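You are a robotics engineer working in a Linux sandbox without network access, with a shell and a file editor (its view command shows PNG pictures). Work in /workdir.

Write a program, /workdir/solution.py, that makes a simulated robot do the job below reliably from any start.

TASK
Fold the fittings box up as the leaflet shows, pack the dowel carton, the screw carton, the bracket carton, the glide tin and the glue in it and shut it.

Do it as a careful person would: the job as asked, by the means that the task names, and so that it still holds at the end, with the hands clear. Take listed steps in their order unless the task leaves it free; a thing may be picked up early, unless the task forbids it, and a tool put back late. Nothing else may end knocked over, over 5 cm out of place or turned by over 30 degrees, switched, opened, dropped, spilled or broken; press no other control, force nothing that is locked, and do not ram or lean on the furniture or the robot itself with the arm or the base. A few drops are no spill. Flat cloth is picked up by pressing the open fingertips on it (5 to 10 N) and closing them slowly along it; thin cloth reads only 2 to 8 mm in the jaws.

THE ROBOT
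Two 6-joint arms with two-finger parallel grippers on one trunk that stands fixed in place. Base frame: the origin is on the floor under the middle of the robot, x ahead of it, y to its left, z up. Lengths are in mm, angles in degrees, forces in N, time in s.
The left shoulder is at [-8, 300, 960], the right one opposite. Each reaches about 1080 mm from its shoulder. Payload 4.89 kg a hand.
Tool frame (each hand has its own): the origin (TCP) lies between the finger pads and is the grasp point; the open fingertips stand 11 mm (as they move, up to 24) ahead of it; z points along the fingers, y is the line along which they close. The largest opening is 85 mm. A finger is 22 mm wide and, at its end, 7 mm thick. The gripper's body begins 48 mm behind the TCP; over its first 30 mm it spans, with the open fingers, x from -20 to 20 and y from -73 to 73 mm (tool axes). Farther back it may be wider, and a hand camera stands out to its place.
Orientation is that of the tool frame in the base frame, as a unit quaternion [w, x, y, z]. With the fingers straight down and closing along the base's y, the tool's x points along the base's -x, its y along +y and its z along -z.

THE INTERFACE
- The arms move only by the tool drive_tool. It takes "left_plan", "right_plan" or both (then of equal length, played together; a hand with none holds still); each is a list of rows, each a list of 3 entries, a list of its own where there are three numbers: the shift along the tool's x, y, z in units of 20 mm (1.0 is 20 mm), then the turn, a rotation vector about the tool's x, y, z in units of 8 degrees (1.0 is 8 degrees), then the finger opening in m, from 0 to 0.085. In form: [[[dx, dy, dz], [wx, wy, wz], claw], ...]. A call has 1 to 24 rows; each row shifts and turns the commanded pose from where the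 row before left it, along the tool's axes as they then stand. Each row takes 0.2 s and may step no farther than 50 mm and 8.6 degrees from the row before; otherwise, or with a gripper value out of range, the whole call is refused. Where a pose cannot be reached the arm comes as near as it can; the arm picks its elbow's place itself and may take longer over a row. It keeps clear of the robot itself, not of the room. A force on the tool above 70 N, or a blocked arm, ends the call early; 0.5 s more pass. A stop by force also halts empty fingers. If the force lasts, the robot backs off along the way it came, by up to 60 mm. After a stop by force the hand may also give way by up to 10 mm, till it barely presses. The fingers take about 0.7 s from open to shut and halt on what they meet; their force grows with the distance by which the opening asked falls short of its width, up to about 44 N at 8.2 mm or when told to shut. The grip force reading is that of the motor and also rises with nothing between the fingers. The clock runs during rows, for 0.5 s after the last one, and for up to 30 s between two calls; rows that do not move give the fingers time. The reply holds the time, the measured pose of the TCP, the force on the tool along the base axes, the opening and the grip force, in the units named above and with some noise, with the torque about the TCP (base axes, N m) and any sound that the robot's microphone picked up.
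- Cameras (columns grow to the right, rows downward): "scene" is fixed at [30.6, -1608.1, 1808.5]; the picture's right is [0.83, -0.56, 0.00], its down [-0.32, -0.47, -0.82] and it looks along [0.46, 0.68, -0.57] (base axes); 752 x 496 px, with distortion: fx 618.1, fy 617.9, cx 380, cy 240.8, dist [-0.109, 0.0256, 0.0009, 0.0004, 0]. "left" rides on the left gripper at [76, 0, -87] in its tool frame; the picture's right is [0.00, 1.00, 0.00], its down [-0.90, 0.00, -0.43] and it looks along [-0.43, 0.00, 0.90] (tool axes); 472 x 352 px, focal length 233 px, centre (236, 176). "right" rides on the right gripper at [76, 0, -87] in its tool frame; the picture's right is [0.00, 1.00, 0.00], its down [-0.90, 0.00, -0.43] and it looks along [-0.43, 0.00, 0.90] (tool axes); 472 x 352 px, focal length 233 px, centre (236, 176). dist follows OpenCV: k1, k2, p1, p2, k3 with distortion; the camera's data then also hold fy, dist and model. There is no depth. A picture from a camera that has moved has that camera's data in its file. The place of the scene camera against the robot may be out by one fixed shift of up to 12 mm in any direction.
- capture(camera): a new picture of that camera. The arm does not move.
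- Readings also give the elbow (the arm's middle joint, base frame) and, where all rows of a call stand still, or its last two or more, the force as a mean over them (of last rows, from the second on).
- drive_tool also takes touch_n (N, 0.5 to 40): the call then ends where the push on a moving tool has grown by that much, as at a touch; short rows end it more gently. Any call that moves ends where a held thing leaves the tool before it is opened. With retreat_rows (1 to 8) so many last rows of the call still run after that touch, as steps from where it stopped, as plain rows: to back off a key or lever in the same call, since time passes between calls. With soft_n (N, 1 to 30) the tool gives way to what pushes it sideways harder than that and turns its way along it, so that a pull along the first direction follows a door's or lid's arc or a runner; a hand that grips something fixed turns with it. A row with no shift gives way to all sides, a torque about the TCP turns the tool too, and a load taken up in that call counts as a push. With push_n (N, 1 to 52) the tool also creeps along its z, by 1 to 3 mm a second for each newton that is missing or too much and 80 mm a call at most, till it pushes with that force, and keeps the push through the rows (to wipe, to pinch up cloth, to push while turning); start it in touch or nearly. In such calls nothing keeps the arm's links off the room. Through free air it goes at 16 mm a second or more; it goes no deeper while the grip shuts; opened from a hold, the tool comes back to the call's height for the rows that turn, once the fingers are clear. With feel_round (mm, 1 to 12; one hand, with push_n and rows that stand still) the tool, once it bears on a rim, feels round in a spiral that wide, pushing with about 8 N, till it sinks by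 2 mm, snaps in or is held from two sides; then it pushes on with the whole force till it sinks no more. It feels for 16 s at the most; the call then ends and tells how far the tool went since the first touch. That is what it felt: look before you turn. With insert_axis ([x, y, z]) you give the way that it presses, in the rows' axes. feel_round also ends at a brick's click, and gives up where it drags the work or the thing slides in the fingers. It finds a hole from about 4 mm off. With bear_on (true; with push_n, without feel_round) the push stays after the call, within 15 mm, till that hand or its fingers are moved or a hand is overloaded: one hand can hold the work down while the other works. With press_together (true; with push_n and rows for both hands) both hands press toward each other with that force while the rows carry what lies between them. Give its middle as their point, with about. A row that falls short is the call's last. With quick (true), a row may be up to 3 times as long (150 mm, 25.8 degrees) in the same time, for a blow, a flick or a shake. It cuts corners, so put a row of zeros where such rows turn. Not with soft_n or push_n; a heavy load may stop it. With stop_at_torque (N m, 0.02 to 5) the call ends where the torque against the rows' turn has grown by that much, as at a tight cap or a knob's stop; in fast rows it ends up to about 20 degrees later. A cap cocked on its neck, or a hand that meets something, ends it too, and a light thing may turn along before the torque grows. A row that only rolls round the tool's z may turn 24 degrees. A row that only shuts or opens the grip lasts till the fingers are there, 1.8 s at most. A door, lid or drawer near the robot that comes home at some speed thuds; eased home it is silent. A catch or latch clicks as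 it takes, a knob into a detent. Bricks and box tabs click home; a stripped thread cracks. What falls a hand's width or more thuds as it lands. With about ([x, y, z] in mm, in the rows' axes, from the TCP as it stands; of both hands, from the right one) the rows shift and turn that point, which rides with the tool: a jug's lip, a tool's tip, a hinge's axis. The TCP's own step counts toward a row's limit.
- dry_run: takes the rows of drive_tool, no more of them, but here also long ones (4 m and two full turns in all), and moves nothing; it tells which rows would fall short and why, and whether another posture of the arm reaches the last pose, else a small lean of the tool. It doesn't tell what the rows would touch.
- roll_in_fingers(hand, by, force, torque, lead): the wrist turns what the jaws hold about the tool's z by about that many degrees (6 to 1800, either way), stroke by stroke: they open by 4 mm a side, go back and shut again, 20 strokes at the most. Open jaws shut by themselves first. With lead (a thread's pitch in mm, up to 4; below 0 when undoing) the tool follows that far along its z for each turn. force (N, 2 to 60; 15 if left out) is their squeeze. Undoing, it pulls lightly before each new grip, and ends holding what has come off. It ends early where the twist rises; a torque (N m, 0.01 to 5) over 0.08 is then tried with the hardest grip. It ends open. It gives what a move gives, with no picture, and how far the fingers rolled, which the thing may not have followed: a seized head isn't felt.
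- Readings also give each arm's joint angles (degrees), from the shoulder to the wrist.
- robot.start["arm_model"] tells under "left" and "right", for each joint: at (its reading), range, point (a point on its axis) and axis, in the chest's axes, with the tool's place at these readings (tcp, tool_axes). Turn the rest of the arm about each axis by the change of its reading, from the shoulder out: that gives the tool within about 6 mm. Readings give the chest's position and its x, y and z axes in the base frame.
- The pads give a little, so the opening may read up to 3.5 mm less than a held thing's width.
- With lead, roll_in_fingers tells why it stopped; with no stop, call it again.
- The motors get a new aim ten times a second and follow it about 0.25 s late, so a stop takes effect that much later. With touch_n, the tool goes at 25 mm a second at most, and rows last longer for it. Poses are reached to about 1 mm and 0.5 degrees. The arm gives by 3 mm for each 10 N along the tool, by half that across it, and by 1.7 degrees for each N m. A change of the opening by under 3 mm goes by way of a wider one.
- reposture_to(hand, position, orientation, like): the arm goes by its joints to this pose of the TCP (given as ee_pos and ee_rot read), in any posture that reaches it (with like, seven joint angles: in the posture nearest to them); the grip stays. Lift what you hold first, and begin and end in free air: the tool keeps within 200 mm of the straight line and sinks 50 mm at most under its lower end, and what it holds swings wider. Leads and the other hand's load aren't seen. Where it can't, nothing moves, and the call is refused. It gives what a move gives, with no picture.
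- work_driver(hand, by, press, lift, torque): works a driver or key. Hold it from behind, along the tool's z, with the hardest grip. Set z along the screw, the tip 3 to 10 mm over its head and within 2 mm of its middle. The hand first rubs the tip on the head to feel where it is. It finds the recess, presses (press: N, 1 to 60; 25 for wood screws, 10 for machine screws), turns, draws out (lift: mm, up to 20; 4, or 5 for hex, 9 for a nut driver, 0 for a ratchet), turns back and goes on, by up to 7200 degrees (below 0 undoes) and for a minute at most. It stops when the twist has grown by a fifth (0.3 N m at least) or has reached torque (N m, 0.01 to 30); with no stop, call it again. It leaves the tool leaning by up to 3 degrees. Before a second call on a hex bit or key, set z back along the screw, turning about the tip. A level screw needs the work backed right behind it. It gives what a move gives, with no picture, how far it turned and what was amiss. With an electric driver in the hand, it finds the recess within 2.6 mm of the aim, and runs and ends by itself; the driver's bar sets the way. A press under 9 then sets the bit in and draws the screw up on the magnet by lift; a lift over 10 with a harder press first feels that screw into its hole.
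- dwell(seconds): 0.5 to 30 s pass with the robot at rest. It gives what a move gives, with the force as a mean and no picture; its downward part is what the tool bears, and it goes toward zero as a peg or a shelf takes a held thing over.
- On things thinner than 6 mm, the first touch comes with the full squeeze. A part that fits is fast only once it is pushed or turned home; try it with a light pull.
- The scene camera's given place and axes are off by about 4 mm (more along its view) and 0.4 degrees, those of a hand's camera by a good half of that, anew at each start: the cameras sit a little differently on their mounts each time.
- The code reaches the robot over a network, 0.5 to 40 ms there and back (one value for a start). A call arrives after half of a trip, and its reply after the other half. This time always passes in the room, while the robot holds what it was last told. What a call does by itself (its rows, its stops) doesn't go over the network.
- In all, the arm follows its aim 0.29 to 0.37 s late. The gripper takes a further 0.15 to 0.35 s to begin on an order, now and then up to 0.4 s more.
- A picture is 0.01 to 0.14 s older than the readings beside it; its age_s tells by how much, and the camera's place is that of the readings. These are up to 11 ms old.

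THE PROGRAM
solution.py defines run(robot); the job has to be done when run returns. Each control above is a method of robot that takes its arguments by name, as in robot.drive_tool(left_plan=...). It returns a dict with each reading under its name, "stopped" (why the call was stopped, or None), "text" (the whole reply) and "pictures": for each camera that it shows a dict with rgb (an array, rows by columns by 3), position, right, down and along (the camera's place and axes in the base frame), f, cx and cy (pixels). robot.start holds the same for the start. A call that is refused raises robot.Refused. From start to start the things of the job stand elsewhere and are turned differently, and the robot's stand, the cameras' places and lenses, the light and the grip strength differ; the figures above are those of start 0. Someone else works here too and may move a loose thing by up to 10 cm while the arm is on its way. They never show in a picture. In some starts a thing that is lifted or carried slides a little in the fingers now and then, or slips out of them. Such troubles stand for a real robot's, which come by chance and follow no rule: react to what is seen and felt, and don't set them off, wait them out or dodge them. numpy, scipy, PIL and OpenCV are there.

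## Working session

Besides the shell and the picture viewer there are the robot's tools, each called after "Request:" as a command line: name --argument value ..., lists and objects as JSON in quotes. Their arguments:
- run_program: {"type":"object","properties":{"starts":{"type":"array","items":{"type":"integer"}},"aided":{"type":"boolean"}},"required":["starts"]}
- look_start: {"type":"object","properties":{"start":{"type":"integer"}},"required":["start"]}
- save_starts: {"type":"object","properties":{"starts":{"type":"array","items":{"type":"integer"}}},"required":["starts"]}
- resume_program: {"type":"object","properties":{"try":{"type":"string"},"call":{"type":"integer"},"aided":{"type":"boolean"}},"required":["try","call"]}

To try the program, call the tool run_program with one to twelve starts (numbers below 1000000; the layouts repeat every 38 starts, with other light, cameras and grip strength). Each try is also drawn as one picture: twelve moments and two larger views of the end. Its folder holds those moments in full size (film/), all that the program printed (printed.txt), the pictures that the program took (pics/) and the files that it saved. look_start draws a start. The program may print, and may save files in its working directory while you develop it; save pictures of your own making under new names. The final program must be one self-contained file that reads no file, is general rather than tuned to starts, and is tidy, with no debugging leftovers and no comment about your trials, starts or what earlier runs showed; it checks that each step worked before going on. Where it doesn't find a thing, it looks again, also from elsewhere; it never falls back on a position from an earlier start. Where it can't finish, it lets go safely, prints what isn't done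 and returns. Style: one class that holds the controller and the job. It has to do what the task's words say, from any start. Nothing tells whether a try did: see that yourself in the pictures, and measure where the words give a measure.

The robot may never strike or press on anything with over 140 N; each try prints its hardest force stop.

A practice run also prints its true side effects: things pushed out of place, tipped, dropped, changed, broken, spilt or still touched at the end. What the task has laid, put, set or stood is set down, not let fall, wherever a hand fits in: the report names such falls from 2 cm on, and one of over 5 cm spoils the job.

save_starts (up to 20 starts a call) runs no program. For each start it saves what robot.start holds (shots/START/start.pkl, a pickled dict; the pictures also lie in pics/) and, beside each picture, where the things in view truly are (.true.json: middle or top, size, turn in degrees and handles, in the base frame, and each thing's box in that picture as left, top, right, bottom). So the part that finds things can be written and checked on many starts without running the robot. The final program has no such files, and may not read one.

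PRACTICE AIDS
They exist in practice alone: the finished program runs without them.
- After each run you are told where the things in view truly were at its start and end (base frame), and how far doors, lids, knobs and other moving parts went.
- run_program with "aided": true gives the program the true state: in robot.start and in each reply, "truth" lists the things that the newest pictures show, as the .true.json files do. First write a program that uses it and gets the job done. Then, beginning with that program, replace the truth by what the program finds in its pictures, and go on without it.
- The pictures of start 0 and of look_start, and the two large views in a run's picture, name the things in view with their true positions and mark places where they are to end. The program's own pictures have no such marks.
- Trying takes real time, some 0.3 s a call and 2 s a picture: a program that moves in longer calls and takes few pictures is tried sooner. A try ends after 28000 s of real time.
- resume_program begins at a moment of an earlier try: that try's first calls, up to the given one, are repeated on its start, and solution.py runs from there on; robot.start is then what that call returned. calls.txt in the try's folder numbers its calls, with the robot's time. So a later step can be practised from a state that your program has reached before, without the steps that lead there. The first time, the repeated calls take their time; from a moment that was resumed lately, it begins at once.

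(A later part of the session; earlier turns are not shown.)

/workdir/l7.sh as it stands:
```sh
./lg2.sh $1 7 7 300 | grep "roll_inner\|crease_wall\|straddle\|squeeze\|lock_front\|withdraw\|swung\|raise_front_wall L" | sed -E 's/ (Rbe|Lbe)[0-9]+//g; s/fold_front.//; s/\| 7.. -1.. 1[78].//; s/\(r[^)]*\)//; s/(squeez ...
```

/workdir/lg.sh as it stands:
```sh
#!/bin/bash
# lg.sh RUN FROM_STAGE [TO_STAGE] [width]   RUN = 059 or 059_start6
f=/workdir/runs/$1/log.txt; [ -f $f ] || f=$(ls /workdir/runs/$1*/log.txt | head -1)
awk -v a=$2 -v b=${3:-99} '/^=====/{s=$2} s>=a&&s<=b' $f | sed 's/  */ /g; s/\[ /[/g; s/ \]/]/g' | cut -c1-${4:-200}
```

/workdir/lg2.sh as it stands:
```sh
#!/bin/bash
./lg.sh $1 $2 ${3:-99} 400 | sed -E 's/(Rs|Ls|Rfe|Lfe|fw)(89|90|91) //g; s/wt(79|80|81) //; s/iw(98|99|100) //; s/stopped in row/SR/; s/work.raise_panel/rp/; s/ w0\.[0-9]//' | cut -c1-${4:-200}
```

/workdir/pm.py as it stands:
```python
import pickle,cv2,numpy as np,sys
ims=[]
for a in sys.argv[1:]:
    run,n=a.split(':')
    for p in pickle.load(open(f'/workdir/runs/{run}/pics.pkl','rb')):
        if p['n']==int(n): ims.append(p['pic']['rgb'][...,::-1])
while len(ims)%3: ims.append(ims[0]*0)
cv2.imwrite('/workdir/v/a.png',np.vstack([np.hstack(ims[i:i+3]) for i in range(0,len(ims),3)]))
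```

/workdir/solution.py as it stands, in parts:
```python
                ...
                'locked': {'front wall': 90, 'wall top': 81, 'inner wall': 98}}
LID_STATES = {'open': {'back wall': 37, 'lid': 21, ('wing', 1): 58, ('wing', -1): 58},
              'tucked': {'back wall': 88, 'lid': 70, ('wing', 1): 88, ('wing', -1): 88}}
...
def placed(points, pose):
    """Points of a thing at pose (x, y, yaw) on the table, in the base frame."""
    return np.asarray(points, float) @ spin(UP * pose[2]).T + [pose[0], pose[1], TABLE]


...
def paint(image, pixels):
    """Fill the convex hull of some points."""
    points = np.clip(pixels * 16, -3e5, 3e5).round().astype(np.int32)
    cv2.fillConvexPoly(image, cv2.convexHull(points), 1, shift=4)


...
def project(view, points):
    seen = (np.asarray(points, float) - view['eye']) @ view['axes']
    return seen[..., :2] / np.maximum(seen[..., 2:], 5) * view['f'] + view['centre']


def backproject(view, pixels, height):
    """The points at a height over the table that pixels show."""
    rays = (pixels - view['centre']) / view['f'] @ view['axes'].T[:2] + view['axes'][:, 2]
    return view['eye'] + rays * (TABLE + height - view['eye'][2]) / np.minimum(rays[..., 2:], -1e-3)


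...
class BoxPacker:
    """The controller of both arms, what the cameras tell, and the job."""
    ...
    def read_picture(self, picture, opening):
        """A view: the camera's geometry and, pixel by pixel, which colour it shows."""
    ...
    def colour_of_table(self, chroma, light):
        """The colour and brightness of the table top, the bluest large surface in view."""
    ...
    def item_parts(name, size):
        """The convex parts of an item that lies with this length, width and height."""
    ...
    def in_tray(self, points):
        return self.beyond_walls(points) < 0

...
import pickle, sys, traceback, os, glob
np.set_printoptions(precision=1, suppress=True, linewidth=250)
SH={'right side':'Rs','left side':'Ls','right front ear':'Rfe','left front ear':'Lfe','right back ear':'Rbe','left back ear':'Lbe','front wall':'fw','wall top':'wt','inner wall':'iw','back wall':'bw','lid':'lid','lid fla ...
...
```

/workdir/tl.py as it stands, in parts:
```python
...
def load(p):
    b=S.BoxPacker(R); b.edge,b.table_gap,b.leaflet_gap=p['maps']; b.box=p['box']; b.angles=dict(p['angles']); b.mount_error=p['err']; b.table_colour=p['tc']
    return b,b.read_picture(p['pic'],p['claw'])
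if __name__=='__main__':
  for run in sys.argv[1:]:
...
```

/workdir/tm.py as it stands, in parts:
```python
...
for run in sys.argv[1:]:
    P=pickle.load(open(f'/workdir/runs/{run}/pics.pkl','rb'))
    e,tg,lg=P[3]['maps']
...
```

```bash
cd /workdir; sed -n 78,116p runs/067_start14/log.txt | cut -c1-200; python3 pm.py 067_start14:54 067_start14:56 067_start14:74 067_start14:78 067_start14:80 067_start14:82
```

```text
54 114s peer/go  R[ 211.2 -354.   133.3] F[0.1 0.5 1.6] w85.1 | 831 -537 175  
55 LOOK right pick peer
   = find_item glide tin [ 653.5 -162.3   14.4] (43, 43, 22) m0.87 err[ 0.5  1.7 21.4]
56 116s pick/go  R[ 208.4 -357.6   58.7] F[ 0.1 -0.5 -0.5] w85.1 | 831 -537 175  
57 LOOK right fetch pick
   = find_item glide tin [ 653.2 -162.4  -12.5] (43, 43, 22) m0.90 err[ 0.2  1.6 -5.5]
58 118s fetch/pick  R[ 208.1 -356.4   45.7] F[ 0.2  0.7 -0.2] w69.1 | 831 -537 175  
59 120s fetch/pick  R[ 207.9 -357.6   11.9] F[ 0.  -0.5  0.2] w69.1 | 831 -537 175  
60 122s fetch/pick  R[ 207.9 -357.7    6.5] F[-0.4  1.   2. ] w42.6 | 831 -537 175  
61 128s carry/go  R[135.4 454.1  32.4] F[-1.5  0.6  1.5] w42.6 | 831 -537 175  
62 129s carry/go  R[135.2 453.5  32.2] F[0.1 1.1 2.6] w42.6 | 831 -537 175  
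63 130s put/set_down  R[135.2 453.3  32.3] F[ 0.8 -0.   2. ] w42.6 | 831 -537 175  TOUCH
64 130s let_go  R[135.2 453.2  32.3] F[ 0.5 -0.7  2.3] w42.6 | 831 -537 175  TOUCH
65 132s let_go  R[135.2 453.2  34.9] F[-0.7 -0.5  0.3] w57.3 | 831 -537 175  
66 137s rest/go  R[201.8 100.8 270.7] F[0.3 0.  0. ] w57.3 | 831 -537 175  
67 138s let_go  L[ 325.9 -740.4  280.4] F[ 1.6 -0.3  0.2] w85.2 | 831 -537 175  
68 140s rest/go  L[ 324.6 -740.8  278.3] F[-0.3 -0.   0.6] w85.2 | 831 -537 175  
69 142s let_go  R[201.8 100.7 274.4] F[-0.4 -0.4  0.9] w71.5 | 831 -537 175  
70 144s rest/go  R[202.6 102.6 274.1] F[-0.5 -0.5  0.2] w71.5 | 831 -537 175  
===== 1 put the fittings aside call 70
   = plan_pushes [(np.complex128(-26+356j), 85, 567, np.int64(60)), (np.complex128(-151+31j), 85, 542, np.int64(40)), (np.complex128(-13+356j), 85, -2455, np.int64(300))]
   = parking_spots [[655.0, -1065.0], [830.0, -1010.0], [740.0, -1005.0], [655.0, -975.0], [655.0, -885.0]]
71 150s peer/go  R[ 210.8 -355.3  128.9] F[ 0.2 -0.5  0.4] w85.2 | 831 -537 175  
72 LOOK right pick peer
   = find_item glide tin none
73 155s overview/go  R[151.2 329.9 337.5] F[ 0.2 -0.4  0.3] w0.0 | 831 -537 175  
74 156s overview/go  R[151.2 329.9 337.5] F[-0.1 -1.5  1.1] w0.0 | 831 -537 175  
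75 LOOK right find_missing overview
76 159s peer/go  R[143.7 444.5 128.1] F[0.2 0.4 0.1] w85.0 | 831 -537 175  
77 LOOK right hunt peer
   = find_item glide tin none
78 162s peer/go  R[120.  488.9 128.5] F[ 0.4 -0.2  0.5] w85.0 | 831 -537 175  
79 LOOK right hunt peer
   = find_item glide tin [ 645.5 -960.3   40.6] (43, 22, 43) m0.60 err[ 1.5 -0.3 -7.4]
80 166s pick/go  R[148.1 440.7  62.6] F[ 0.2 -0.6 -0.6] w85.0 | 831 -537 175  
81 LOOK right fetch pick
   = find_item glide tin none
82 167s fetch/pick  R[149.2 439.1  42.7] F[ 0.4 -0.1 -0.4] w48.3 | 831 -537 175  
83 169s fetch/pick  R[149.6 439.1  25.5] F[ 0.2 -1.   0.2] w48.3 | 831 -537 175  TOUCHTraceback (most recent call last):
  File "/workdir/pm.py", line 8, in <module>
    cv2.imwrite('/workdir/v/a.png',np.vstack([np.hstack(ims[i:i+3]) for i in range(0,len(ims),3)]))
                                   ~~~~~~~~~^^^^^^^^^^^^^^^^^^^^^^^^^^^^^^^^^^^^^^^^^^^^^^^^^^^^^^
    return _nx.concatenate(arrs, 0, dtype=dtype, casting=casting)
           ~~~~~~~~~~~~~~~^^^^^^^^^^^^^^^^^^^^^^^^^^^^^^^^^^^^^^^
ValueError: need at least one array to concatenate
```

```bash
cd /workdir; grep -n "glide" runs/067_start22/log.txt | cut -c1-175 | tail -22;  grep -n "=====" runs/067_start22/log.txt | tail -3
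```

```text
540:   = find_item glide tin [ 652.4 -862.3   10.6] (43, 43, 22) m0.85 err[ 0.4 -1.3 75.6]
555:   = find_item glide tin none
558:   = find_item glide tin [692.4 -74.6  75.6] (43, 22, 43) m0.59 err[ 7.4 -4.6 15.6]
561:   = find_item glide tin [686.5 -69.3  -3.1] (43, 43, 22) m0.65 err[  1.5   0.7 -63.1]
567:   = find_item glide tin [693.3 -74.1  77.5] (43, 22, 43) m0.56 err[ 8.3 -5.1 17.5]
570:   = find_item glide tin [686.7 -68.8   3.8] (43, 43, 22) m0.62 err[  1.7   0.2 -56.2]
576:   = find_item glide tin [692.8 -74.3  75. ] (43, 22, 43) m0.59 err[ 7.8 -5.3 15. ]
579:   = find_item glide tin [686.5 -68.8   5. ] (43, 43, 22) m0.66 err[  1.5   0.2 -55. ]
585:   = find_item glide tin none
593:   = find_item glide tin [691.6 -73.3  95.6] (43, 22, 43) m0.60 err[ 6.6 -4.3 35.6]
596:   = find_item glide tin none
602:   = find_item glide tin none
610:   = find_item glide tin none
613:   = find_item glide tin none
618:   = find_item glide tin none
625:   = find_item glide tin [691.5 -72.2  90. ] (43, 22, 43) m0.67 err[ 6.5 -3.2 30. ]
628:   = find_item glide tin none
634:   = find_item glide tin none
642:   = find_item glide tin none
647:   = find_item glide tin none
654:   = find_item glide tin none
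673:   = find_item glide tin [694.5 -73.   97.5] (43, 22, 43) m0.57 err[ 7.5 -4.  36.5]
514:===== 11 pack the fittings call 397
665:===== 11 pack the fittings call 516
740:===== 12 shut the box call 574
```

```bash
cd /workdir; sed -n 536,560p runs/067_start22/log.txt | cut -c1-150; python3 pm.py 067_start14:77 067_start14:79 067_start14:81 $(sed -n 550,585p runs/067_start22/log.txt | grep LOOK | head -6 | awk '{print "067_start22:"$1}')
```

```text
414 LOOK right pick peer
   = find_item glide tin [ 652.9 -862.7    5. ] (43, 43, 22) m0.83 err[ 0.9 -1.7 70. ]
415 938s pick/go  R[-791.2   66.    55.4] F[ 0.7 -0.6  0. ] w85.2 | 723 -71 90 Rs90 Rfe90 Rbe90 bw39 lid21 flap100 Rw58 Lw59 
416 LOOK right fetch pick
   = find_item glide tin [ 652.4 -862.3   10.6] (43, 43, 22) m0.85 err[ 0.4 -1.3 75.6]
417 940s fetch/pick  R[-790.6   67.3   45.4] F[0.5 0.6 0.8] w69.4 | 723 -71 90 Rs90 Rfe90 Rbe90 bw39 lid21 flap100 Rw58 Lw59 
418 942s fetch/pick  R[-791.7   68.8   13.6] F[0.4 0.6 0.2] w69.4 | 723 -71 90 Rs90 Rfe90 Rbe90 bw39 lid21 flap100 Rw58 Lw59 
419 944s fetch/pick  R[-791.7   68.9    8.1] F[ 0.1 -0.4  2.2] w42.9 | 723 -71 90 Rs90 Rfe90 Rbe90 bw39 lid21 flap100 Rw58 Lw59 
420 950s carry/go  R[ 2.9 39.5 49.9] F[0.2 0.2 0.1] w42.9 | 723 -71 90 Rs90 Ls90 Rbe90 Lbe91 fw90 wt83 iw96 bw39 lid21 
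421 951s carry/go  R[ 2.6 39.5 50.1] F[0.1 0.6 0.5] w42.9 | 723 -71 90 Rs90 Ls90 Rbe90 Lbe91 fw90 wt83 iw96 bw39 lid21 
422 953s deliver/set_down  R[ 1.2 38.4 10.9] F[-1.7  0.2  4.2] w42.9 | 723 -71 90 Rs90 Ls90 Rfe90 Rbe90 Lbe91 fw90 wt83 iw96 bw39 TOUCH
423 955s deliver/set_down  R[ 1.3 38.4 11.2] F[0.1 0.7 0.6] w52.1 | 723 -71 90 Rs90 Ls90 Rfe90 Rbe90 Lbe91 fw90 wt83 iw96 bw39 
424 956s fetch/deliver  R[ 1.3 38.7 80.8] F[0.2 0.1 0.1] w52.1 | 723 -71 90 Rs90 Ls90 Rbe90 Lbe91 fw90 wt83 iw96 bw39 lid21 
425 959s inspect/go  R[-31.8  -8.8 272.3] F[-0.7 -0.5 -0.3] w0.1 | 723 -71 90 Ls90 Lfe90 fw90 wt83 iw96 lid21 flap100 Rw58 Lw59 
426 LOOK right deliver inspect
   = fit_box n=115 
   = locate True [723.2 -71.8  89.7] err[ 0.2 -0.8 -0.3]
427 962s peer/go  R[  3.6  37.9 130. ] F[ 0.1  0.9 -0.5] w84.9 | 723 -71 90 Rs90 Ls90 Rbe90 Lbe91 wt83 bw39 lid21 Rw58 Lw59 
428 LOOK right deliver peer
   = find_item glide tin none
429 965s peer/go  R[  2.   38.6 128.7] F[0.4 0.3 0.5] w84.9 | 723 -71 90 Rs90 Ls90 Rbe90 Lbe91 wt83 bw39 lid21 Rw58 Lw59 
430 LOOK right pick peer
   = find_item glide tin [692.4 -74.6  75.6] (43, 22, 43) m0.59 err[ 7.4 -4.6 15.6]
431 967s pick/go  R[-2.6 30.5 91.1] F[-0.1  0.9 -0.4] w84.9 | 723 -71 90 Rs90 Ls90 Rbe90 Lbe91 fw90 wt83 iw96 bw39 lid21 
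432 LOOK right fetch pick
```

View /workdir/v/a.png

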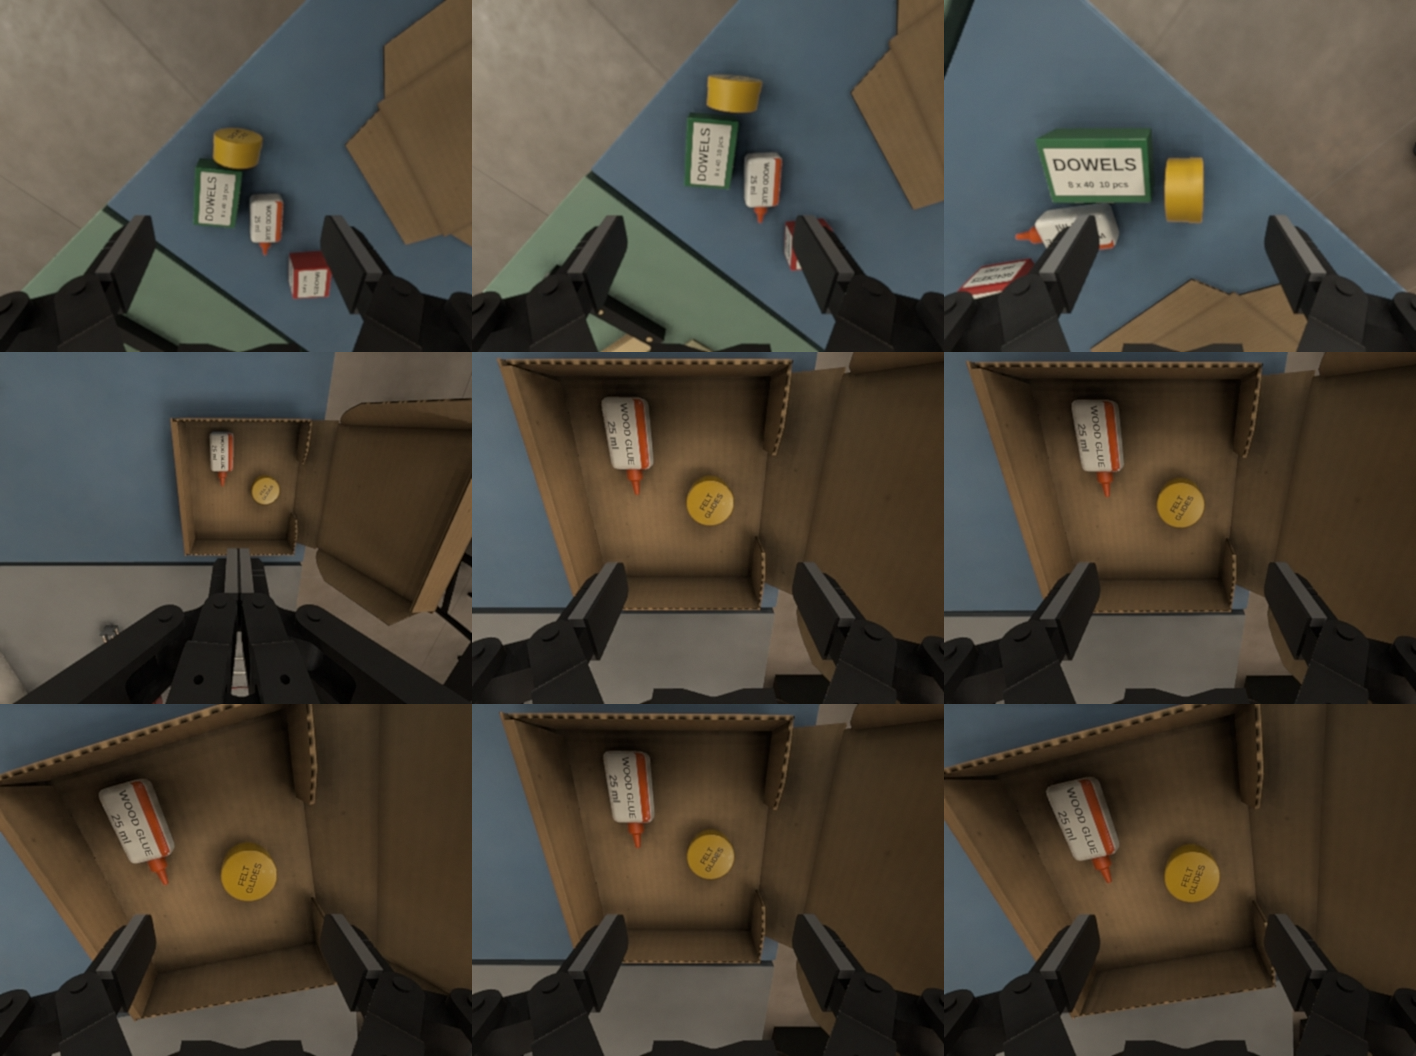

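```bash
cd /workdir; cat > tq.py <<'E'
import pickle,sys,cv2,numpy as np
from solution import *
P=pickle.load(open('runs/067_start14/pics.pkl','rb'))
for p in P[:22]:
    t=p['truth'].get('dowel carton'); print(p['n'],t and (t['centre'],t['yaw']),end='; ')
print()
ims=[]
PAL={'table':(150,100,50),'card':(60,100,140),'white':(255,255,255),'blue':(255,0,0),'green':(0,200,0),'red':(0,0,255),'orange':(0,128,255),'yellow':(0,255,255)}
for a in sys.argv[1:]:
    run,n=a.split(':')
    p=[p for p in pickle.load(open(f'runs/{run}/pics.pkl','rb')) if p['n']==int(n)][0]
    b=BoxPacker.__new__(BoxPacker); b.table_colour=p['tc']; b.mount_error=p['err']; b.angles=p['angles']; b.box=p['box']
    v=b.read_picture(p['pic'],p['claw'])
    im=sum(v[k][...,None]*np.array(c) for k,c in PAL.items()).clip(0,255).astype(np.uint8)
    ims.append(im)
    t=p['truth']['glide tin']; px=project(v,np.array(t['centre'])+(0,0,11)).astype(int)
    rgb=p['pic']['rgb'].astype(float)+4; ch=np.log(rgb[...,::2])-np.log(rgb[...,1:2])
    print(a,p['tc'],np.median(ch[px[1]-14:px[1]+14,px[0]-14:px[0]+14].reshape(-1,2),0)-p['tc'],np.median(rgb[px[1]-14:px[1]+14,px[0]-14:px[0]+14].reshape(-1,3),0))
while len(ims)%3: ims.append(ims[0]*0)
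cv2.imwrite('v/a.png',np.vstack([np.hstack(ims[i:i+3]) for i in range(0,len(ims),3)]))
E
sed -i 's/precision=1/precision=1/' tq.py; python3 - <<'E'
import re
s=open('/workdir/tq.py').read().replace("P=pickle","np.set_printoptions(precision=2)\nP=pickle",1); open('/workdir/tq.py','w').write(s)
E
python3 tq.py 067_start14:77 067_start14:79 067_start14:81 067_start22:428 067_start22:430 067_start22:432
```

```text
3 ([707.0, -324.0, 753.0], 111.0); 5 ([707.0, -324.0, 753.0], 111.0); 7 ([707.0, -324.0, 753.0], 111.0); 9 ([707.0, -324.0, 753.0], 111.0); 11 ([707.0, -324.0, 753.0], 111.0); 13 ([707.0, -324.0, 753.0], 111.0); 15 ([707.0, -324.0, 753.0], 111.0); 17 ([707.0, -324.0, 753.0], 111.0); 19 ([707.0, -324.0, 753.0], 111.0); 29 ([658.0, -1065.0, 753.0], 132.0); 31 ([658.0, -1065.0, 753.0], 132.0); 42 ([658.0, -1065.0, 753.0], 132.0); 44 ([658.0, -1065.0, 753.0], 132.0); 55 ([669.0, -1012.0, 753.0], 131.0); 57 ([669.0, -1012.0, 753.0], 131.0); 72 ([669.0, -1012.0, 753.0], 131.0); 75 ([669.0, -1012.0, 753.0], 131.0); 77 ([669.0, -1012.0, 753.0], 131.0); 79 ([669.0, -1012.0, 753.0], 131.0); 81 ([669.0, -1012.0, 753.0], 131.0); 86 ([670.0, -1012.0, 753.0], 131.0); 88 ([670.0, -1012.0, 753.0], 131.0); 
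067_start14:77 [-0.17  0.08] [ 0.39 -1.12] [139.5 109.   40. ]
067_start14:79 [-0.17  0.08] [ 0.39 -1.09] [166. 132.  51.]
067_start14:81 [-0.17  0.08] [ 0.39 -1.12] [189. 151.  53.]
067_start22:428 [-0.17  0.08] [ 0.43 -0.99] [168. 128.  48.]
067_start22:430 [-0.17  0.08] [ 0.43 -0.98] [156. 119.  45.]
067_start22:432 [-0.17  0.08] [ 0.44 -1.18] [154. 117.  37.]
```

View /workdir/v/a.png

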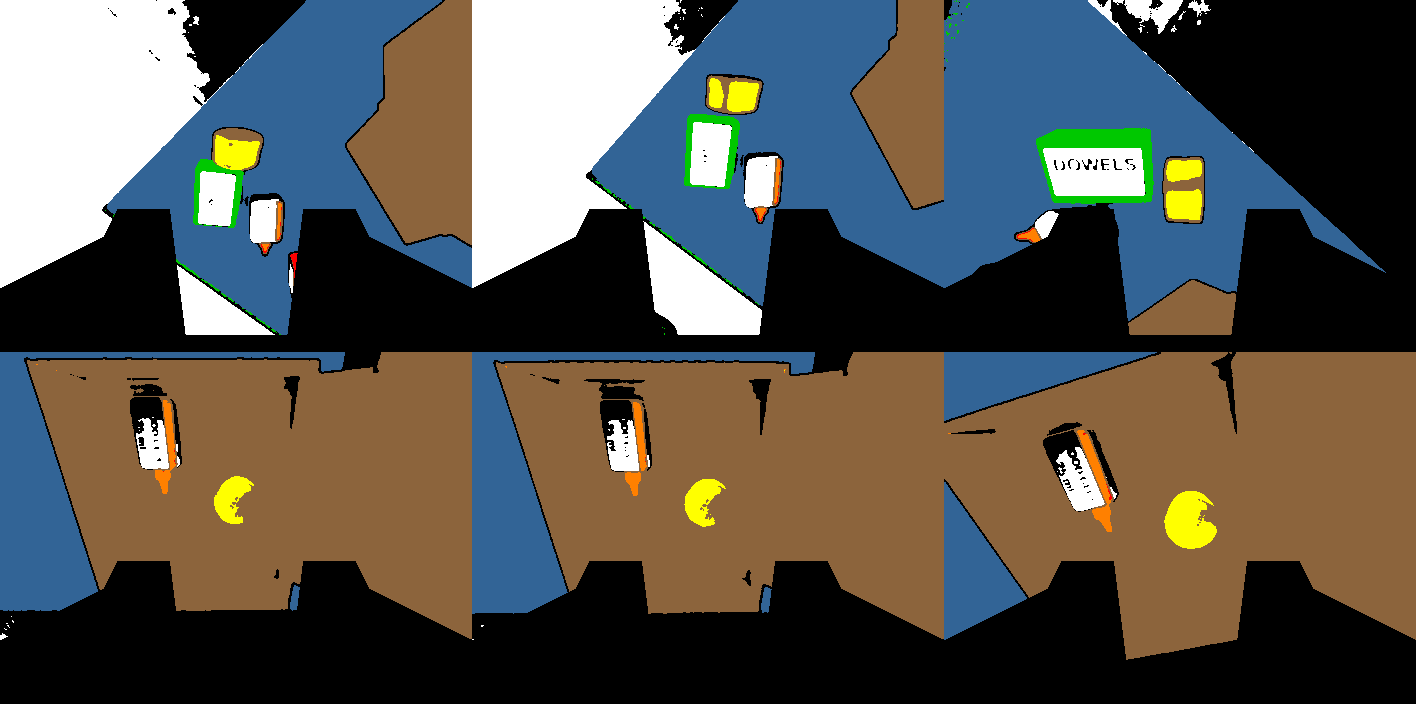

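```bash
cd /workdir; cat > ty.py <<'E'
import pickle,sys,cv2,glob,numpy as np
from solution import *
from multiprocessing import Pool
def one(f):
    T=np.zeros((150,150));C=np.zeros((150,150)); 
    for p in pickle.load(open(f,'rb')):
        if p['tc'] is None or p['box'] is None or not p['truth'] or p['camera']!='right': continue
        b=BoxPacker.__new__(BoxPacker); b.table_colour=p['tc']; b.mount_error=p['err']; b.angles=p['angles']; b.box=p['box']
        if not ('peer' in p['who'] or 'inspect' in p['who'] or 'pick' in p['who']): continue
        v=b.read_picture(p['pic'],p['claw'])
        rgb=cv2.GaussianBlur(p['pic']['rgb'].astype(np.float32),(0,0),.6)+4; log=np.log(rgb); ch=log[...,::2]-log[...,1:2]
        cl=v['clear']>0
        ch=ch-b.colour_of_table(ch[cl],log[...,1][cl])[0]
        t=p['truth'].get('glide tin'); m=np.zeros(cl.shape,np.uint8)
        if t:
            paint(m,project(v,placed(b.item_parts('glide tin',(43,43,22))[0]+(0,0,t['centre'][2]-751),(*t['centre'][:2],0))))
            e=(cv2.erode(m,np.ones((9,9)))>0)&cl
            if e.sum()>100 and v['yellow'][e].mean()>.2:
                h=np.histogram2d(*ch[e].T,bins=150,range=[(-.5,1.5),(-2,0)])[0]; T+=h/h.sum()
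        if 'back wall' in p['angles']:
            inside=b.in_tray(backproject(v,v['pixels'],25))&cl&(cv2.dilate(m,np.ones((15,15)))==0)
            o=cv2.dilate((v['red']+v['orange']+v['green']+v['blue']+v['white']).astype(np.uint8),np.ones((7,7)))==0
            e=inside&o
            if e.sum()>2000:
                h=np.histogram2d(*ch[e].T,bins=150,range=[(-.5,1.5),(-2,0)])[0]; C+=h/h.sum()
    return T,C
if __name__=='__main__':
    R=Pool(8).map(one,sorted(glob.glob('runs/06[467]_*/pics.pkl')))
    T=sum(r[0] for r in R); C=sum(r[1] for r in R); pickle.dump(R,open('/tmp/ty.pkl','wb'))
    f=lambda H:np.clip(np.log10(H/H.sum()+1e-9)+6,0,4)*63
    im=np.dstack([f(C)*0,f(T),f(C)]).astype(np.uint8)
    im=cv2.resize(im,None,fx=6,fy=6,interpolation=0)
    for k in range(0,21,2):
        cv2.line(im,(k*45,0),(k*45,900),(90,90,90)); cv2.line(im,(0,k*45),(900,k*45),(90,90,90))
        cv2.putText(im,f'{-2+k*.1:.1f}',(k*45,12),0,.5,(255,255,255)); cv2.putText(im,f'{-.5+k*.1:.1f}',(0,k*45),0,.5,(255,255,255))
    cv2.imwrite('v/a.png',im)
E
nproc; time python3 ty.py
```

```text
2
real	2m35.910s
user	4m7.809s
sys	0m12.042s
```

View /workdir/v/a.png

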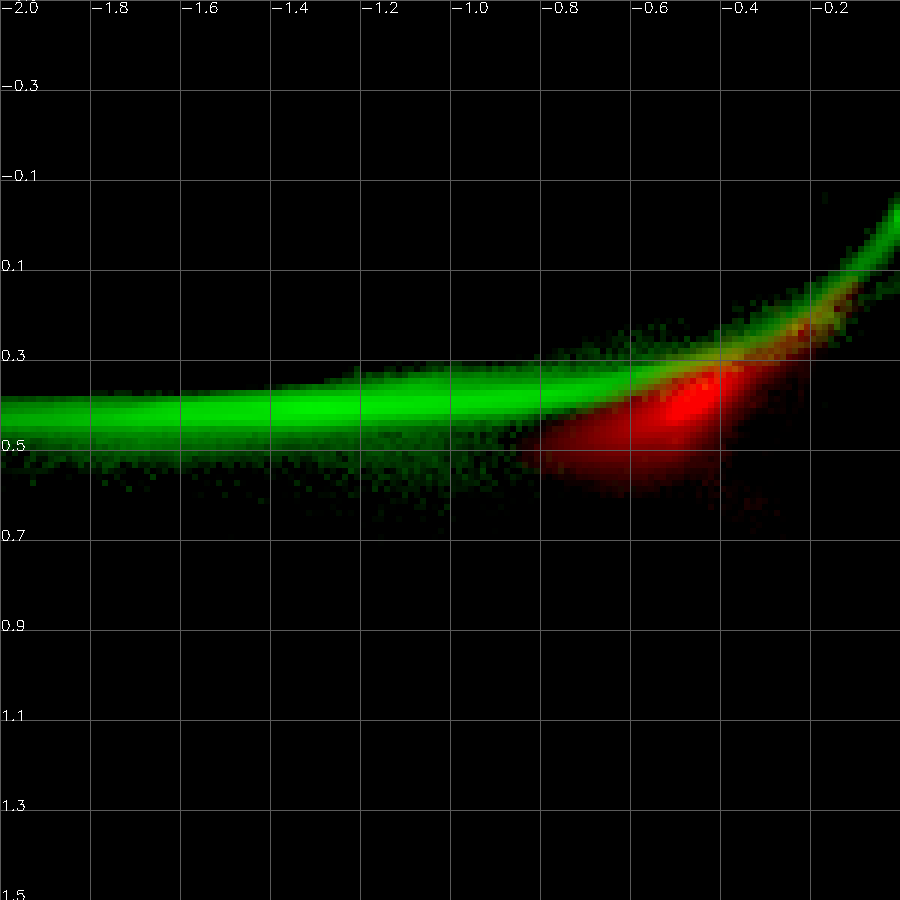

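```bash
cd /workdir; cat runs/067_start30/stops.txt | cut -c1-300 | head -8; ./lg2.sh 067_start30 5 5 190 | grep -v "LOOK\|fit_box\|locate" | cut -c1-170; ./l7.sh 067_start30
```

```text
--- 46
time: 100.0
left_ee_pos: [567.7, 231.7, 1028.2]
left_ee_rot: [0.0, 0.0, 1.0, 0.0]
left_wrist_force: [-0.1, -0.3, 1.2]
left_mean force: [0.26, 0.1, -0.01]
left_torque: [-0.03, 0.04, -0.02]
left_grip_width: 85.1
===== 5 turn the back ears in call 170
171 368s make_way/go R[21.7 329.1 145.] F[0.4 -0. -0.2] | 744 -167 180 Rbe-38 
172 372s hold_down/go L[-1.3 -54.5 60.5] F[0.3 -0.3 -0.2] | 744 -167 180 Rs93 Ls95 Rfe-38 Lfe-42 
173 374s hold_down/go L[-0.2 -56.2 11.3] F[0.1 -0.2 -0.3] | 744 -167 180 Rs93 Ls95 Rfe-38 Lfe-42 
174 375s hold_down/go L[0.5 -54.5 11.7] F[0.8 -0.1 -0.1] | 744 -167 180 Rs93 Ls95 Rfe-38 Lfe-42 
175 377s fold_panels/hold_down L[0.6 -54.6 4.8] F[0. 0. 0.8] | 744 -167 180 Rs93 Ls95 Rfe-38 Lfe-42 TOUCH
176 378s hold_down/bear_down L[0.6 -54.6 4.1] F[8.2 -2.6 26.] | 744 -167 180 Rs93 Ls95 Rfe-38 Lfe-42 
177 380s hold_down/bear_down L[0.6 -54.6 4.2] F[1.8 0.2 25.2] | 744 -167 180 Rs93 Ls95 Rfe-38 Lfe-42 
178 383s bend_ear/go (l[3 -1 24]z4.2) R[140. 102.8 65.9] F[0.9 0.2 0.5] | 744 -167 180 Rs93 Ls95 Rfe-38 Lfe-42 Rbe-38 
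179 387s fold_panels/bend_ear (l[2 0 24]z4.2) R[142. 100.9 9.1] F[0.1 -0.1 -0.1] | 744 -167 180 Rs93 Ls95 Rfe-38 Lfe-42 Rbe-38 
180 390s fold_panels/bend_ear R[64.7 102.4 9.6] F[-0.7 0.6 1.5] | 752 -158 183 Rs92 Ls94 Rfe-38 Rbe82 SR 16 (left hand): the force on the tool passed its limit 
181 392s withdraw/lift_off R[68.4 104.8 118.7] F[0.1 -0.7 0.7] | 752 -158 183 Ls94 Rfe-38 Lfe-42 Rbe48 
182 395s bend_ear/go R[-141.6 99. 63.6] F[0.9 -0. 0.9] | 752 -158 183 Ls94 Rfe-38 Lfe-42 Lbe-42 
183 396s fold_panels/bend_ear R[-142.4 100. 49.] F[-0.1 -1. 0.9] | 752 -158 183 Ls86 Rfe-38 Lfe-42 Lbe-34 TOUCH
184 398s withdraw/lift_off R[-141.2 96.9 160.7] F[0.6 -0.2 0.5] | 752 -158 183 Ls86 Rfe-38 Lfe-42 Lbe-34 
185 399s fold_panels/lift_off L[-1. -60.7 113.7] F[0.2 0.9 0.5] | 752 -158 183 Ls86 Rfe-38 Lfe-42 Rbe48 Lbe-34 
186 403s make_way/go L[20.9 -347.9 146.4] F[0. 0.4 -0.5] | 752 -158 183 Ls86 Lfe-42 Rbe48 Lbe-34 
187 407s inspect/go R[9.2 -1.2 273.4] F[-0.7 0.7 0.2] | 752 -158 183 Ls86 Rfe-38 Lfe-42 Rbe48 
 = measure_angle ('back ear', 1) 5.0
 = measure_angle ('back ear', -1) -34.0
189 412s make_way/go R[16.7 333.6 148.] F[-0.6 0.2 -0.5] | 752 -158 183 Rbe48 
190 416s hold_down/go L[-0.7 -56.3 60.8] F[-0.3 0.7 -1.6] | 752 -158 183 Ls86 Rfe-38 Lfe-42 Rbe48 
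191 418s hold_down/go L[0.3 -51.3 10.6] F[0.1 0.7 0.4] | 752 -158 183 Ls86 Rfe-38 Lfe-42 
192 419s hold_down/go L[0.7 -55.1 11.4] F[0.3 -0.9 -0.8] | 752 -158 183 Ls86 Rfe-38 Lfe-42 
193 420s fold_panels/hold_down L[0.4 -55. 4.9] F[0.2 1. 0.4] | 752 -158 183 Ls86 Rfe-38 Lfe-42 TOUCH
194 422s hold_down/bear_down L[0.3 -54.9 4.4] F[7.2 -3.9 25.4] | 752 -158 183 Ls86 Rfe-38 Lfe-42 
195 424s hold_down/bear_down L[0.4 -55. 4.4] F[1. -0.7 24.6] | 752 -158 183 Ls86 Rfe-38 Lfe-42 
196 427s bend_ear/go (l[1 -1 24]z4.4) R[143.3 98.9 62.7] F[-0.8 -0.8 -0.2] | 752 -158 183 Ls86 Rfe-38 Lfe-42 Rbe48 
197 430s fold_panels/bend_ear (l[2 -1 24]z4.4) R[138.5 103. 10.6] F[0. 0.1 -0.1] | 752 -158 183 Ls86 Rfe-38 Lfe-42 Rbe48 
198 434s fold_panels/bend_ear (l[1 0 24]z4.4) R[69.3 64.2 10.8] F[-0.6 0.5 0.2] | 753 -158 183 Ls86 Rfe-38 Lfe-42 Rbe147 
199 438s fold_panels/bend_ear (l[1 -1 24]z4.4) R[63.8 105.1 85.1] F[0.6 0.8 -0.1] | 753 -158 183 Rs86 Ls86 Rfe-38 Lfe-42 Rbe76 
200 441s bend_ear/go (l[1 -1 24]z4.4) R[-144.8 101. 58.9] F[-0.4 -0.3 -0.1] | 753 -158 183 Rs86 Ls86 Rfe-38 Lfe-42 Lbe-34 
201 444s fold_panels/bend_ear (l[1 -1 24]z4.4) R[-140.5 102.7 12.1] F[0.4 -0.2 -0.8] | 753 -158 183 Rs86 Ls86 Rfe-38 Lfe-42 Lbe-34 
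202 449s fold_panels/bend_ear (l[2 -1 24]z4.4) R[-68.8 66. 13.1] F[0.7 0.1 0.2] | 752 -158 183 Rs86 Rfe-38 Lfe-42 Lbe146 
203 452s fold_panels/bend_ear (l[2 -1 24]z4.4) R[-64.4 107.2 87.5] F[0.7 -0.1 -0.5] | 752 -158 183 Rs86 Ls86 Rfe-38 Lfe-42 Lbe76 
204 453s fold_panels/lift_off L[3.8 -55.6 100.1] F[0.3 -0.5 -0.3] | 752 -158 183 Rs86 Ls86 Rfe-38 Rbe76 Lbe76 
205 457s make_way/go L[20. -351.5 143.3] F[-0.5 0. -0.3] | 752 -158 183 Rs86 Ls86 Lfe-42 Rbe76 Lbe76 
206 462s inspect/go R[10.3 2.9 280.1] F[1.2 -0.1 0.1] | 752 -158 183 Rs86 Ls86 Rfe-38 Lfe-42 Rbe76 Lbe76 
 = measure_angle ('back ear', 1) 74.0
 = measure_angle ('back ear', -1) 74.0
240 raise_front_wall [-165. 3.8] F[-2. 3.] w60.9 Ls88 Rfe86 Lfe85 TOUCH
241 raise_front_wall [-164.2 4.] F[-10.3 0.2] w62.3 Ls88 Rfe86 Lfe85 
242 raise_front_wall [-143.4 45.9] F[-7.7 4.1] w62.3 Ls88 Rfe86 Lfe85 wt36 iw16 
243 raise_front_wall [-174.1 7.9] F[-0.3 0.3] w59.9 Rs87 Ls88 Rfe86 wt13 iw2 
244 raise_front_wall [-141.8 38.8] F[-7. 2.8] w62.3 Ls88 Rfe86 Lfe85 wt40 iw16 
245 raise_front_wall [-155.1 35.9] F[4. 1.] w3.4 Ls88 Rfe86 Lfe85 fw10 wt39 iw14 
246 raise_front_wall [-87.6 81.4] F[-3.6 -2.8] w3.4 Ls88 fw88 wt12 
247 raise_front_wall [-123. 117.] F[0.3 -0.1] w30.1 Rs87 Ls88 Rfe86 fw43 wt18 iw4 
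248 crease_wall_top/go [-192.2 61.1] F[-0.6 -0.2] Rs87 Ls88 Rfe86 fw43 wt18 iw4 
249 crease_wall_top [-84.4 62.4] F[-1.5 10.4] Ls88 wt40 iw10 
250 crease_wall_top [-84.2 51.5] F[0. 27.7] fw87 wt97 iw5 
251 crease_wall_top [-196.3 58.8] F[0.1 0.6] Rfe87 fw48 wt54 iw4 
252 straddle_front_wall [-81.5 48.2] F[-1.8 2.4] w37.7 iw6 
253 straddle_front_wall [-78.7 45.] F[-0.3 3.2] w38.3 wt96 iw9 
254 [-77.6 41.1] F[0.8 5.8] w39.6 wt98 iw14 
255 [-75.7 34.] F[2.7 8.3] w40.8 wt98 iw25 
256 [-76.1 26.2] F[3.9 7.5] w38.1 wt98 iw45 
257 [-76.4 17.] F[5.9 7.4] w39.8 wt98 iw58 
258 [-75.6 15.2] F[8.5 17.] w40.8 wt98 iw60 
259 withdraw [-75.3 18.6] F[0.4 1.8] w55.7 fw88 wt91 iw45 
260 withdraw/lift_off [-77.7 119.5] F[-0.7 -0.7] w55.0 Lfe88 fw52 wt58 iw31 
271 crease_wall_top/go [-194.1 62.] F[0.2 -0.1] Lfe88 fw52 wt58 iw31 
272 crease_wall_top [-87.6 55.8] F[-1.2 3.5] fw84 wt66 iw31 
273 crease_wall_top [-85.8 52.] F[-0.7 34.2] fw84 wt89 iw26 
274 crease_wall_top [-194.5 60.4] F[-0.4 -0.5] Rfe87 fw52 wt58 iw26 
275 straddle_front_wall [-79.3 46.7] F[-1.3 0.4] w38.4 fw82 wt68 iw34 
276 straddle_front_wall [-76.6 43.2] F[-0.9 0.2] w38.4 fw86 wt76 iw38 
277 [-76.9 37.1] F[0.4 1.9] w38.1 fw86 wt82 iw40 
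278 [-75.6 28.6] F[0.1 1.7] w38.5 fw87 wt88 iw43 
279 [-76.3 20.5] F[1.8 1.] w34.8 fw88 wt94 iw47 
280 [-76.8 10.8] F[1.3 1.6] w34.3 fw88 wt97 iw52 
281 [-79.1 3.1] F[1.7 1.4] w31.4 wt97 iw59 
282 [-79.8 2.4] F[7.1 0.8] w26.1 wt97 iw62 
283 [-81.4 3.] F[-1.2 2.2] w23.4 wt87 iw76 HELD
284 [-82.7 3.2] F[0.4 -0.9] w20.9 iw86 
285 [-85.2 3.5] F[0.6 -3.5] w15.7 wt72 
286 [-87.9 3.7] F[-0.1 -7.6] w9.2 wt71 iw109 
287 [-88. 9.6] F[-0.2 0.] w14.6 
288 [-87.1 25.1] F[-0.4 -0.6] w14.6 
289 [-87.9 25.3] F[-3. 1.1] w9.5 heard: click, click
290 squeeze_front_wall [-87.7 25.9] F[0.7 0.] w29.8 
291 squeeze_front_wall [-86.4 98.1] F[-0.3 0.7] w29.8 
```

```bash
cd /workdir; ./lg2.sh 067_start26 8 8 190 | grep "measure_angle\|withdraw\|locate"; ./lg2.sh 067_start27 5 5 190 | grep "measure_angle\|withdraw\|locate\|bend_ear" | cut -c1-150; for s in 13 15 20 22 24 26 27 28 30 32; do echo -n "$s: "; ./lg.sh 067_start$s 12 12 400 | grep "tuck_wings/both" | head -1 | grep -o "bw[0-9]* lid[0-9]*\|lid[0-9]* .*bw[0-9]*" | tr '\n' ' '; ./lg.sh 067_start$s 7 7 400 | sed -n 3p | grep -o "Rs.*"; done
```

```text
 = locate True [744.8 -68.7 180.1] err[-0.2 0.3 0.1]
286 669s withdraw/lift_off (l[0 -1 44]z6.1) R[20.9 361.8 209.3] F[-0.2 0.4 0.8] | 746 -69 180 Rbe83 Lbe75 flap101 
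 = locate True [744.3 -68.2 180.1] err[-0.7 -0.2 0.1]
 = locate True [747.9 -32.6 180.2] err[2.9 35.4 0.2]
 = measure_angle flap 36.0
 = measure_angle ('wing', -1) 66.0
 = measure_angle ('wing', 1) 57.0
348 790s withdraw/lift_off (l[2 1 44]z6.0) R[20. 359.1 209.2] F[0.2 -1. -0.2] | 745 -68 180 Rbe83 Lbe75 flap82 Rw58 Lw59 
 = locate True [744.6 -65.9 180.1] err[-0.4 1.1 0.1]
 = locate True [745.9 -46.8 180.4] err[0.9 20.2 0.4]
 = measure_angle flap 36.0
 = locate True [744.5 -67.3 180.1] err[-0.5 -0.3 0.1]
 = locate True [745.6 -67. 180.1] err[0.6 -0. 0.1]
 = measure_angle flap 105.0
209 457s bend_ear/go (l[-1 1 25]z4.4) R[138.8 100.3 63.3] F[0.6 -0.5 0.] | 762 -178 180 Rs94 Ls95 Rfe-38 Lfe-42 Rbe-38 
210 460s fold_panels/bend_ear (l[0 -1 25]z4.4) R[143.5 104.2 9.5] F[-0.3 0.4 -0.5] | 762 -178 180 Rs94 Ls95 Rfe-38 Lfe-42 Rbe-38 
211 465s fold_panels/bend_ear (l[-2 -5 25]z4.3) R[73.8 64. 11.] F[0.7 0. 0.] | 765 -175 181 Ls95 Rfe-38 Lfe-42 Rbe160 
212 469s fold_panels/bend_ear (l[-2 -4 24]z4.3) R[68.6 105.3 82.1] F[-0.3 -0.5 -0.1] | 765 -175 181 Rs87 Ls95 Rfe-38 Lfe-42 Rbe84 
213 472s bend_ear/go (l[-2 -4 25]z4.3) R[-134.8 102.3 61.4] F[-0.1 0.9 0.4] | 765 -175 181 Rs87 Ls95 Rfe-38 Lfe-42 Lbe-42 
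214 474s fold_panels/bend_ear (l[-2 -4 26]z4.3) R[-137.9 102.8 49.] F[-0. 0.4 0.5] | 765 -175 181 Rs87 Ls87 Rfe-38 Lfe-42 Lbe-37 TOUCH
215 475s withdraw/lift_off (l[-1 -4 25]z4.3) R[-140.4 101.7 157.1] F[-0.6 0.1 1.] | 765 -176 181 Rs87 Ls87 Rfe-38 Lfe-42 Rbe84 Lbe-37 
 = locate True [765.7 -174.8 181.] err[0.7 1.2 -0.]
 = measure_angle ('back ear', 1) 83.0
 = measure_angle ('back ear', -1) -37.0
227 506s bend_ear/go (l[0 0 25]z4.4) R[-141.3 100.7 63.5] F[1.2 -0.3 0.1] | 766 -176 181 Rs87 Ls87 Rfe-38 Lfe-42 Lbe-37 
228 509s fold_panels/bend_ear (l[1 0 25]z4.4) R[-140.1 102.3 9.8] F[1. 0.4 0.] | 766 -176 181 Rs87 Ls87 Rfe-38 Lfe-42 Lbe-37 
229 514s fold_panels/bend_ear (l[2 -2 25]z4.2) R[-69.7 63.7 10.1] F[-0.2 0.6 1.4] | 764 -175 180 Rs87 Ls92 Rfe-38 Lfe-42 Lbe154 
230 516s fold_panels/bend_ear (l[2 -2 25]z4.2) R[-66.2 104.9 84.] F[1.1 0.4 -0.1] | 764 -175 180 Rs87 Ls88 Rfe-38 Lfe-42 Lbe80 
 = locate True [764.3 -174.3 180.2] err[0.3 0.7 0.2]
 = measure_angle ('back ear', -1) 80.0
13: bw78 lid38 Rs88 Ls88 Rfe88 Lfe86 Rbe80 Lbe75 
15: bw81 lid34 Rs89 Ls88 Rfe87 Lfe89 Rbe82 Lbe74 
20: bw80 lid34 Rs88 Ls88 Rfe87 Lfe86 Rbe84 Lbe73 
22: bw77 lid38 Rs87 Ls87 Rfe85 Lfe89 Rbe82 Lbe74 
24: bw80 lid34 Rs86 Ls88 Rfe89 Lfe87 Rbe86 Lbe77 
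26: bw78 lid37 Rs88 Ls88 Rfe89 Lfe88 Rbe83 Lbe75 
27: bw78 lid37 Rs87 Ls87 Rfe86 Lfe87 Rbe83 Lbe80 
28: bw82 lid33 Rs87 Ls88 Rfe89 Lfe89 Rbe81 Lbe78 
30: bw75 lid41 Rs87 Ls88 Rfe86 Lfe85 Rbe76 Lbe76 
32: bw78 lid38 Rs88 Ls88 Rfe85 Lfe87 Rbe80 Lbe74 
```

```bash
cd /workdir; ./lg2.sh 067_start26 8 8 190 | awk '$1>=274 && $1<=287' | cut -c1-140; for s in 13 14 15 20 22 24 26 27 28 30 32; do echo -n "$s: "; ./lg.sh 067_start$s 5 5 400 | grep "hold_down/bear_down" | head -1 | grep -o "| .*" | cut -c1-26 | tr '\n' ' ';  ./lg.sh 067_start$s 5 5 400 | grep "fold_panels/bend_ear" | sed -n '2p;5p' | grep -o "| .*" | cut -c1-26 | tr '\n' ' '; ./lg.sh 067_start$s 8 8 400 | grep -B1 -m1 "raise_panel.*(left.*L\[.*R\[" | tail -1 | grep -o "R\[.*F\[[^]]*\]\|flap[0-9]*" | tr '\n' ' '; echo; done
```

```text
274 642s raise_panel/meet_edge (l[2 0 46]z6.1) R[-19.9 367.8 -0.1] F[0.1 6.7 2.1] | 746 -69 180 Rbe83 Lbe75 
275 642s raise_panel/meet_edge (l[2 0 46]z6.1) R[-19.9 367.7 -0.1] F[1.5 12.1 2.9] | 746 -69 180 Rbe83 Lbe75 
276 645s rp (l[3 0 46]z6.1) R[-19.8 363.3 18.8] F[-0.7 14.6 1.4] | 746 -69 180 Rbe83 Lbe75 flap27 
277 646s rp (l[3 1 46]z6.1) R[-19.3 373.1 12.2] F[0.6 1.1 0.4] | 746 -69 180 Rbe83 Lbe75 flap9 
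278 647s rp (l[2 1 44]z6.1) R[21.2 373.8 -0.2] F[-0.2 -0.5 0.8] | 746 -69 180 Rbe83 Lbe75 flap9 
279 648s raise_panel/meet_edge (l[2 0 45]z6.1) R[20.2 367.5 0.1] F[0.5 1.7 0.5] | 746 -69 180 Rbe83 Lbe75 flap9 TOUCH
280 649s raise_panel/meet_edge (l[3 -2 46]z6.1) R[20.3 367.3 0.4] F[-0.8 5.8 0.5] | 746 -69 180 Rbe83 Lbe75 flap9 
281 650s raise_panel/meet_edge (l[2 -1 45]z6.1) R[20.3 367.3 0.4] F[0. 6.9 0.7] | 746 -69 180 Rbe83 Lbe75 flap9 
282 655s rp (l[1 -1 45]z6.1) R[19.7 293.6 10.6] F[0.1 0.6 2.6] | 746 -69 180 Rbe83 Lbe75 flap166 
283 656s rp (l[2 0 45]z6.1) R[19.8 293.3 8.9] F[1. 0.6 3.5] | 746 -69 180 Rbe83 Lbe75 flap169 
284 665s rp L[-0.2 200. 6.1] F[1.9 -0.6 44.2] R[19.7 293.1 8.7] F[0.5 -0.1 1.7] w0.0 | 746 -69 180 Rbe83 Lbe75 flap170 
285 668s rp (l[0 0 46]z6.1) R[20.8 361.7 100.3] F[-0.4 -0.2 0.] | 746 -69 180 Rbe83 Lbe75 flap101 
286 669s withdraw/lift_off (l[0 -1 44]z6.1) R[20.9 361.8 209.3] F[-0.2 0.4 0.8] | 746 -69 180 Rbe83 Lbe75 flap101 
287 674s raise_panel/go (l[1 0 44]z6.1) R[-158. 241.2 40.2] F[-0.4 -0.2 0.3] | 746 -69 180 Rbe83 Lbe75 flap101 
13: | 759 -173 181 Rs94 Ls94 R | 761 -172 182 Rs90 Ls94 R | 761 -172 181 Rs88 Ls89 R 
14: | 756 -157 182 Rs93 Ls94 R | 759 -155 183 Rs88 Ls94 R | 759 -155 183 Rs87 Ls89 R 
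15: | 757 -169 181 Rs93 Ls95 R | 760 -167 182 Rs89 Ls94 R | 760 -167 182 Rs87 Ls90 R 
20: | 765 -158 179 Rs93 Ls94 R | 767 -157 180 Rs93 Ls94 R | 767 -157 180 Rs90 Ls90 R 
22: | 764 -162 182 Rs93 Ls94 R | 767 -160 183 Rs90 Ls94 R | 767 -160 183 Rs87 Ls89 R 
24: | 750 -181 182 Rs94 Ls94 R | 753 -178 183 Rs90 Ls94 R | 752 -178 183 Rs88 Ls91 R 
26: | 760 -165 181 Rs94 Ls94 R | 762 -163 182 Rs88 Ls94 R | 761 -163 182 Rs88 Ls89 R 
27: | 762 -178 180 Rs94 Ls95 R | 765 -175 181 Rs89 Ls95 R | 766 -176 181 Rs87 Ls87 R 
28: | 752 -168 179 Rs94 Ls94 R | 754 -167 180 Rs88 Ls94 R | 753 -166 179 Rs87 Ls89 R 
30: | 744 -167 180 Rs93 Ls95 R | 752 -158 183 Rs92 Ls94 R | 753 -158 183 Rs89 Ls86 R 
32: | 764 -152 179 Rs94 Ls95 R | 766 -151 180 Rs91 Ls94 R | 766 -151 179 Rs88 Ls90 R 
```

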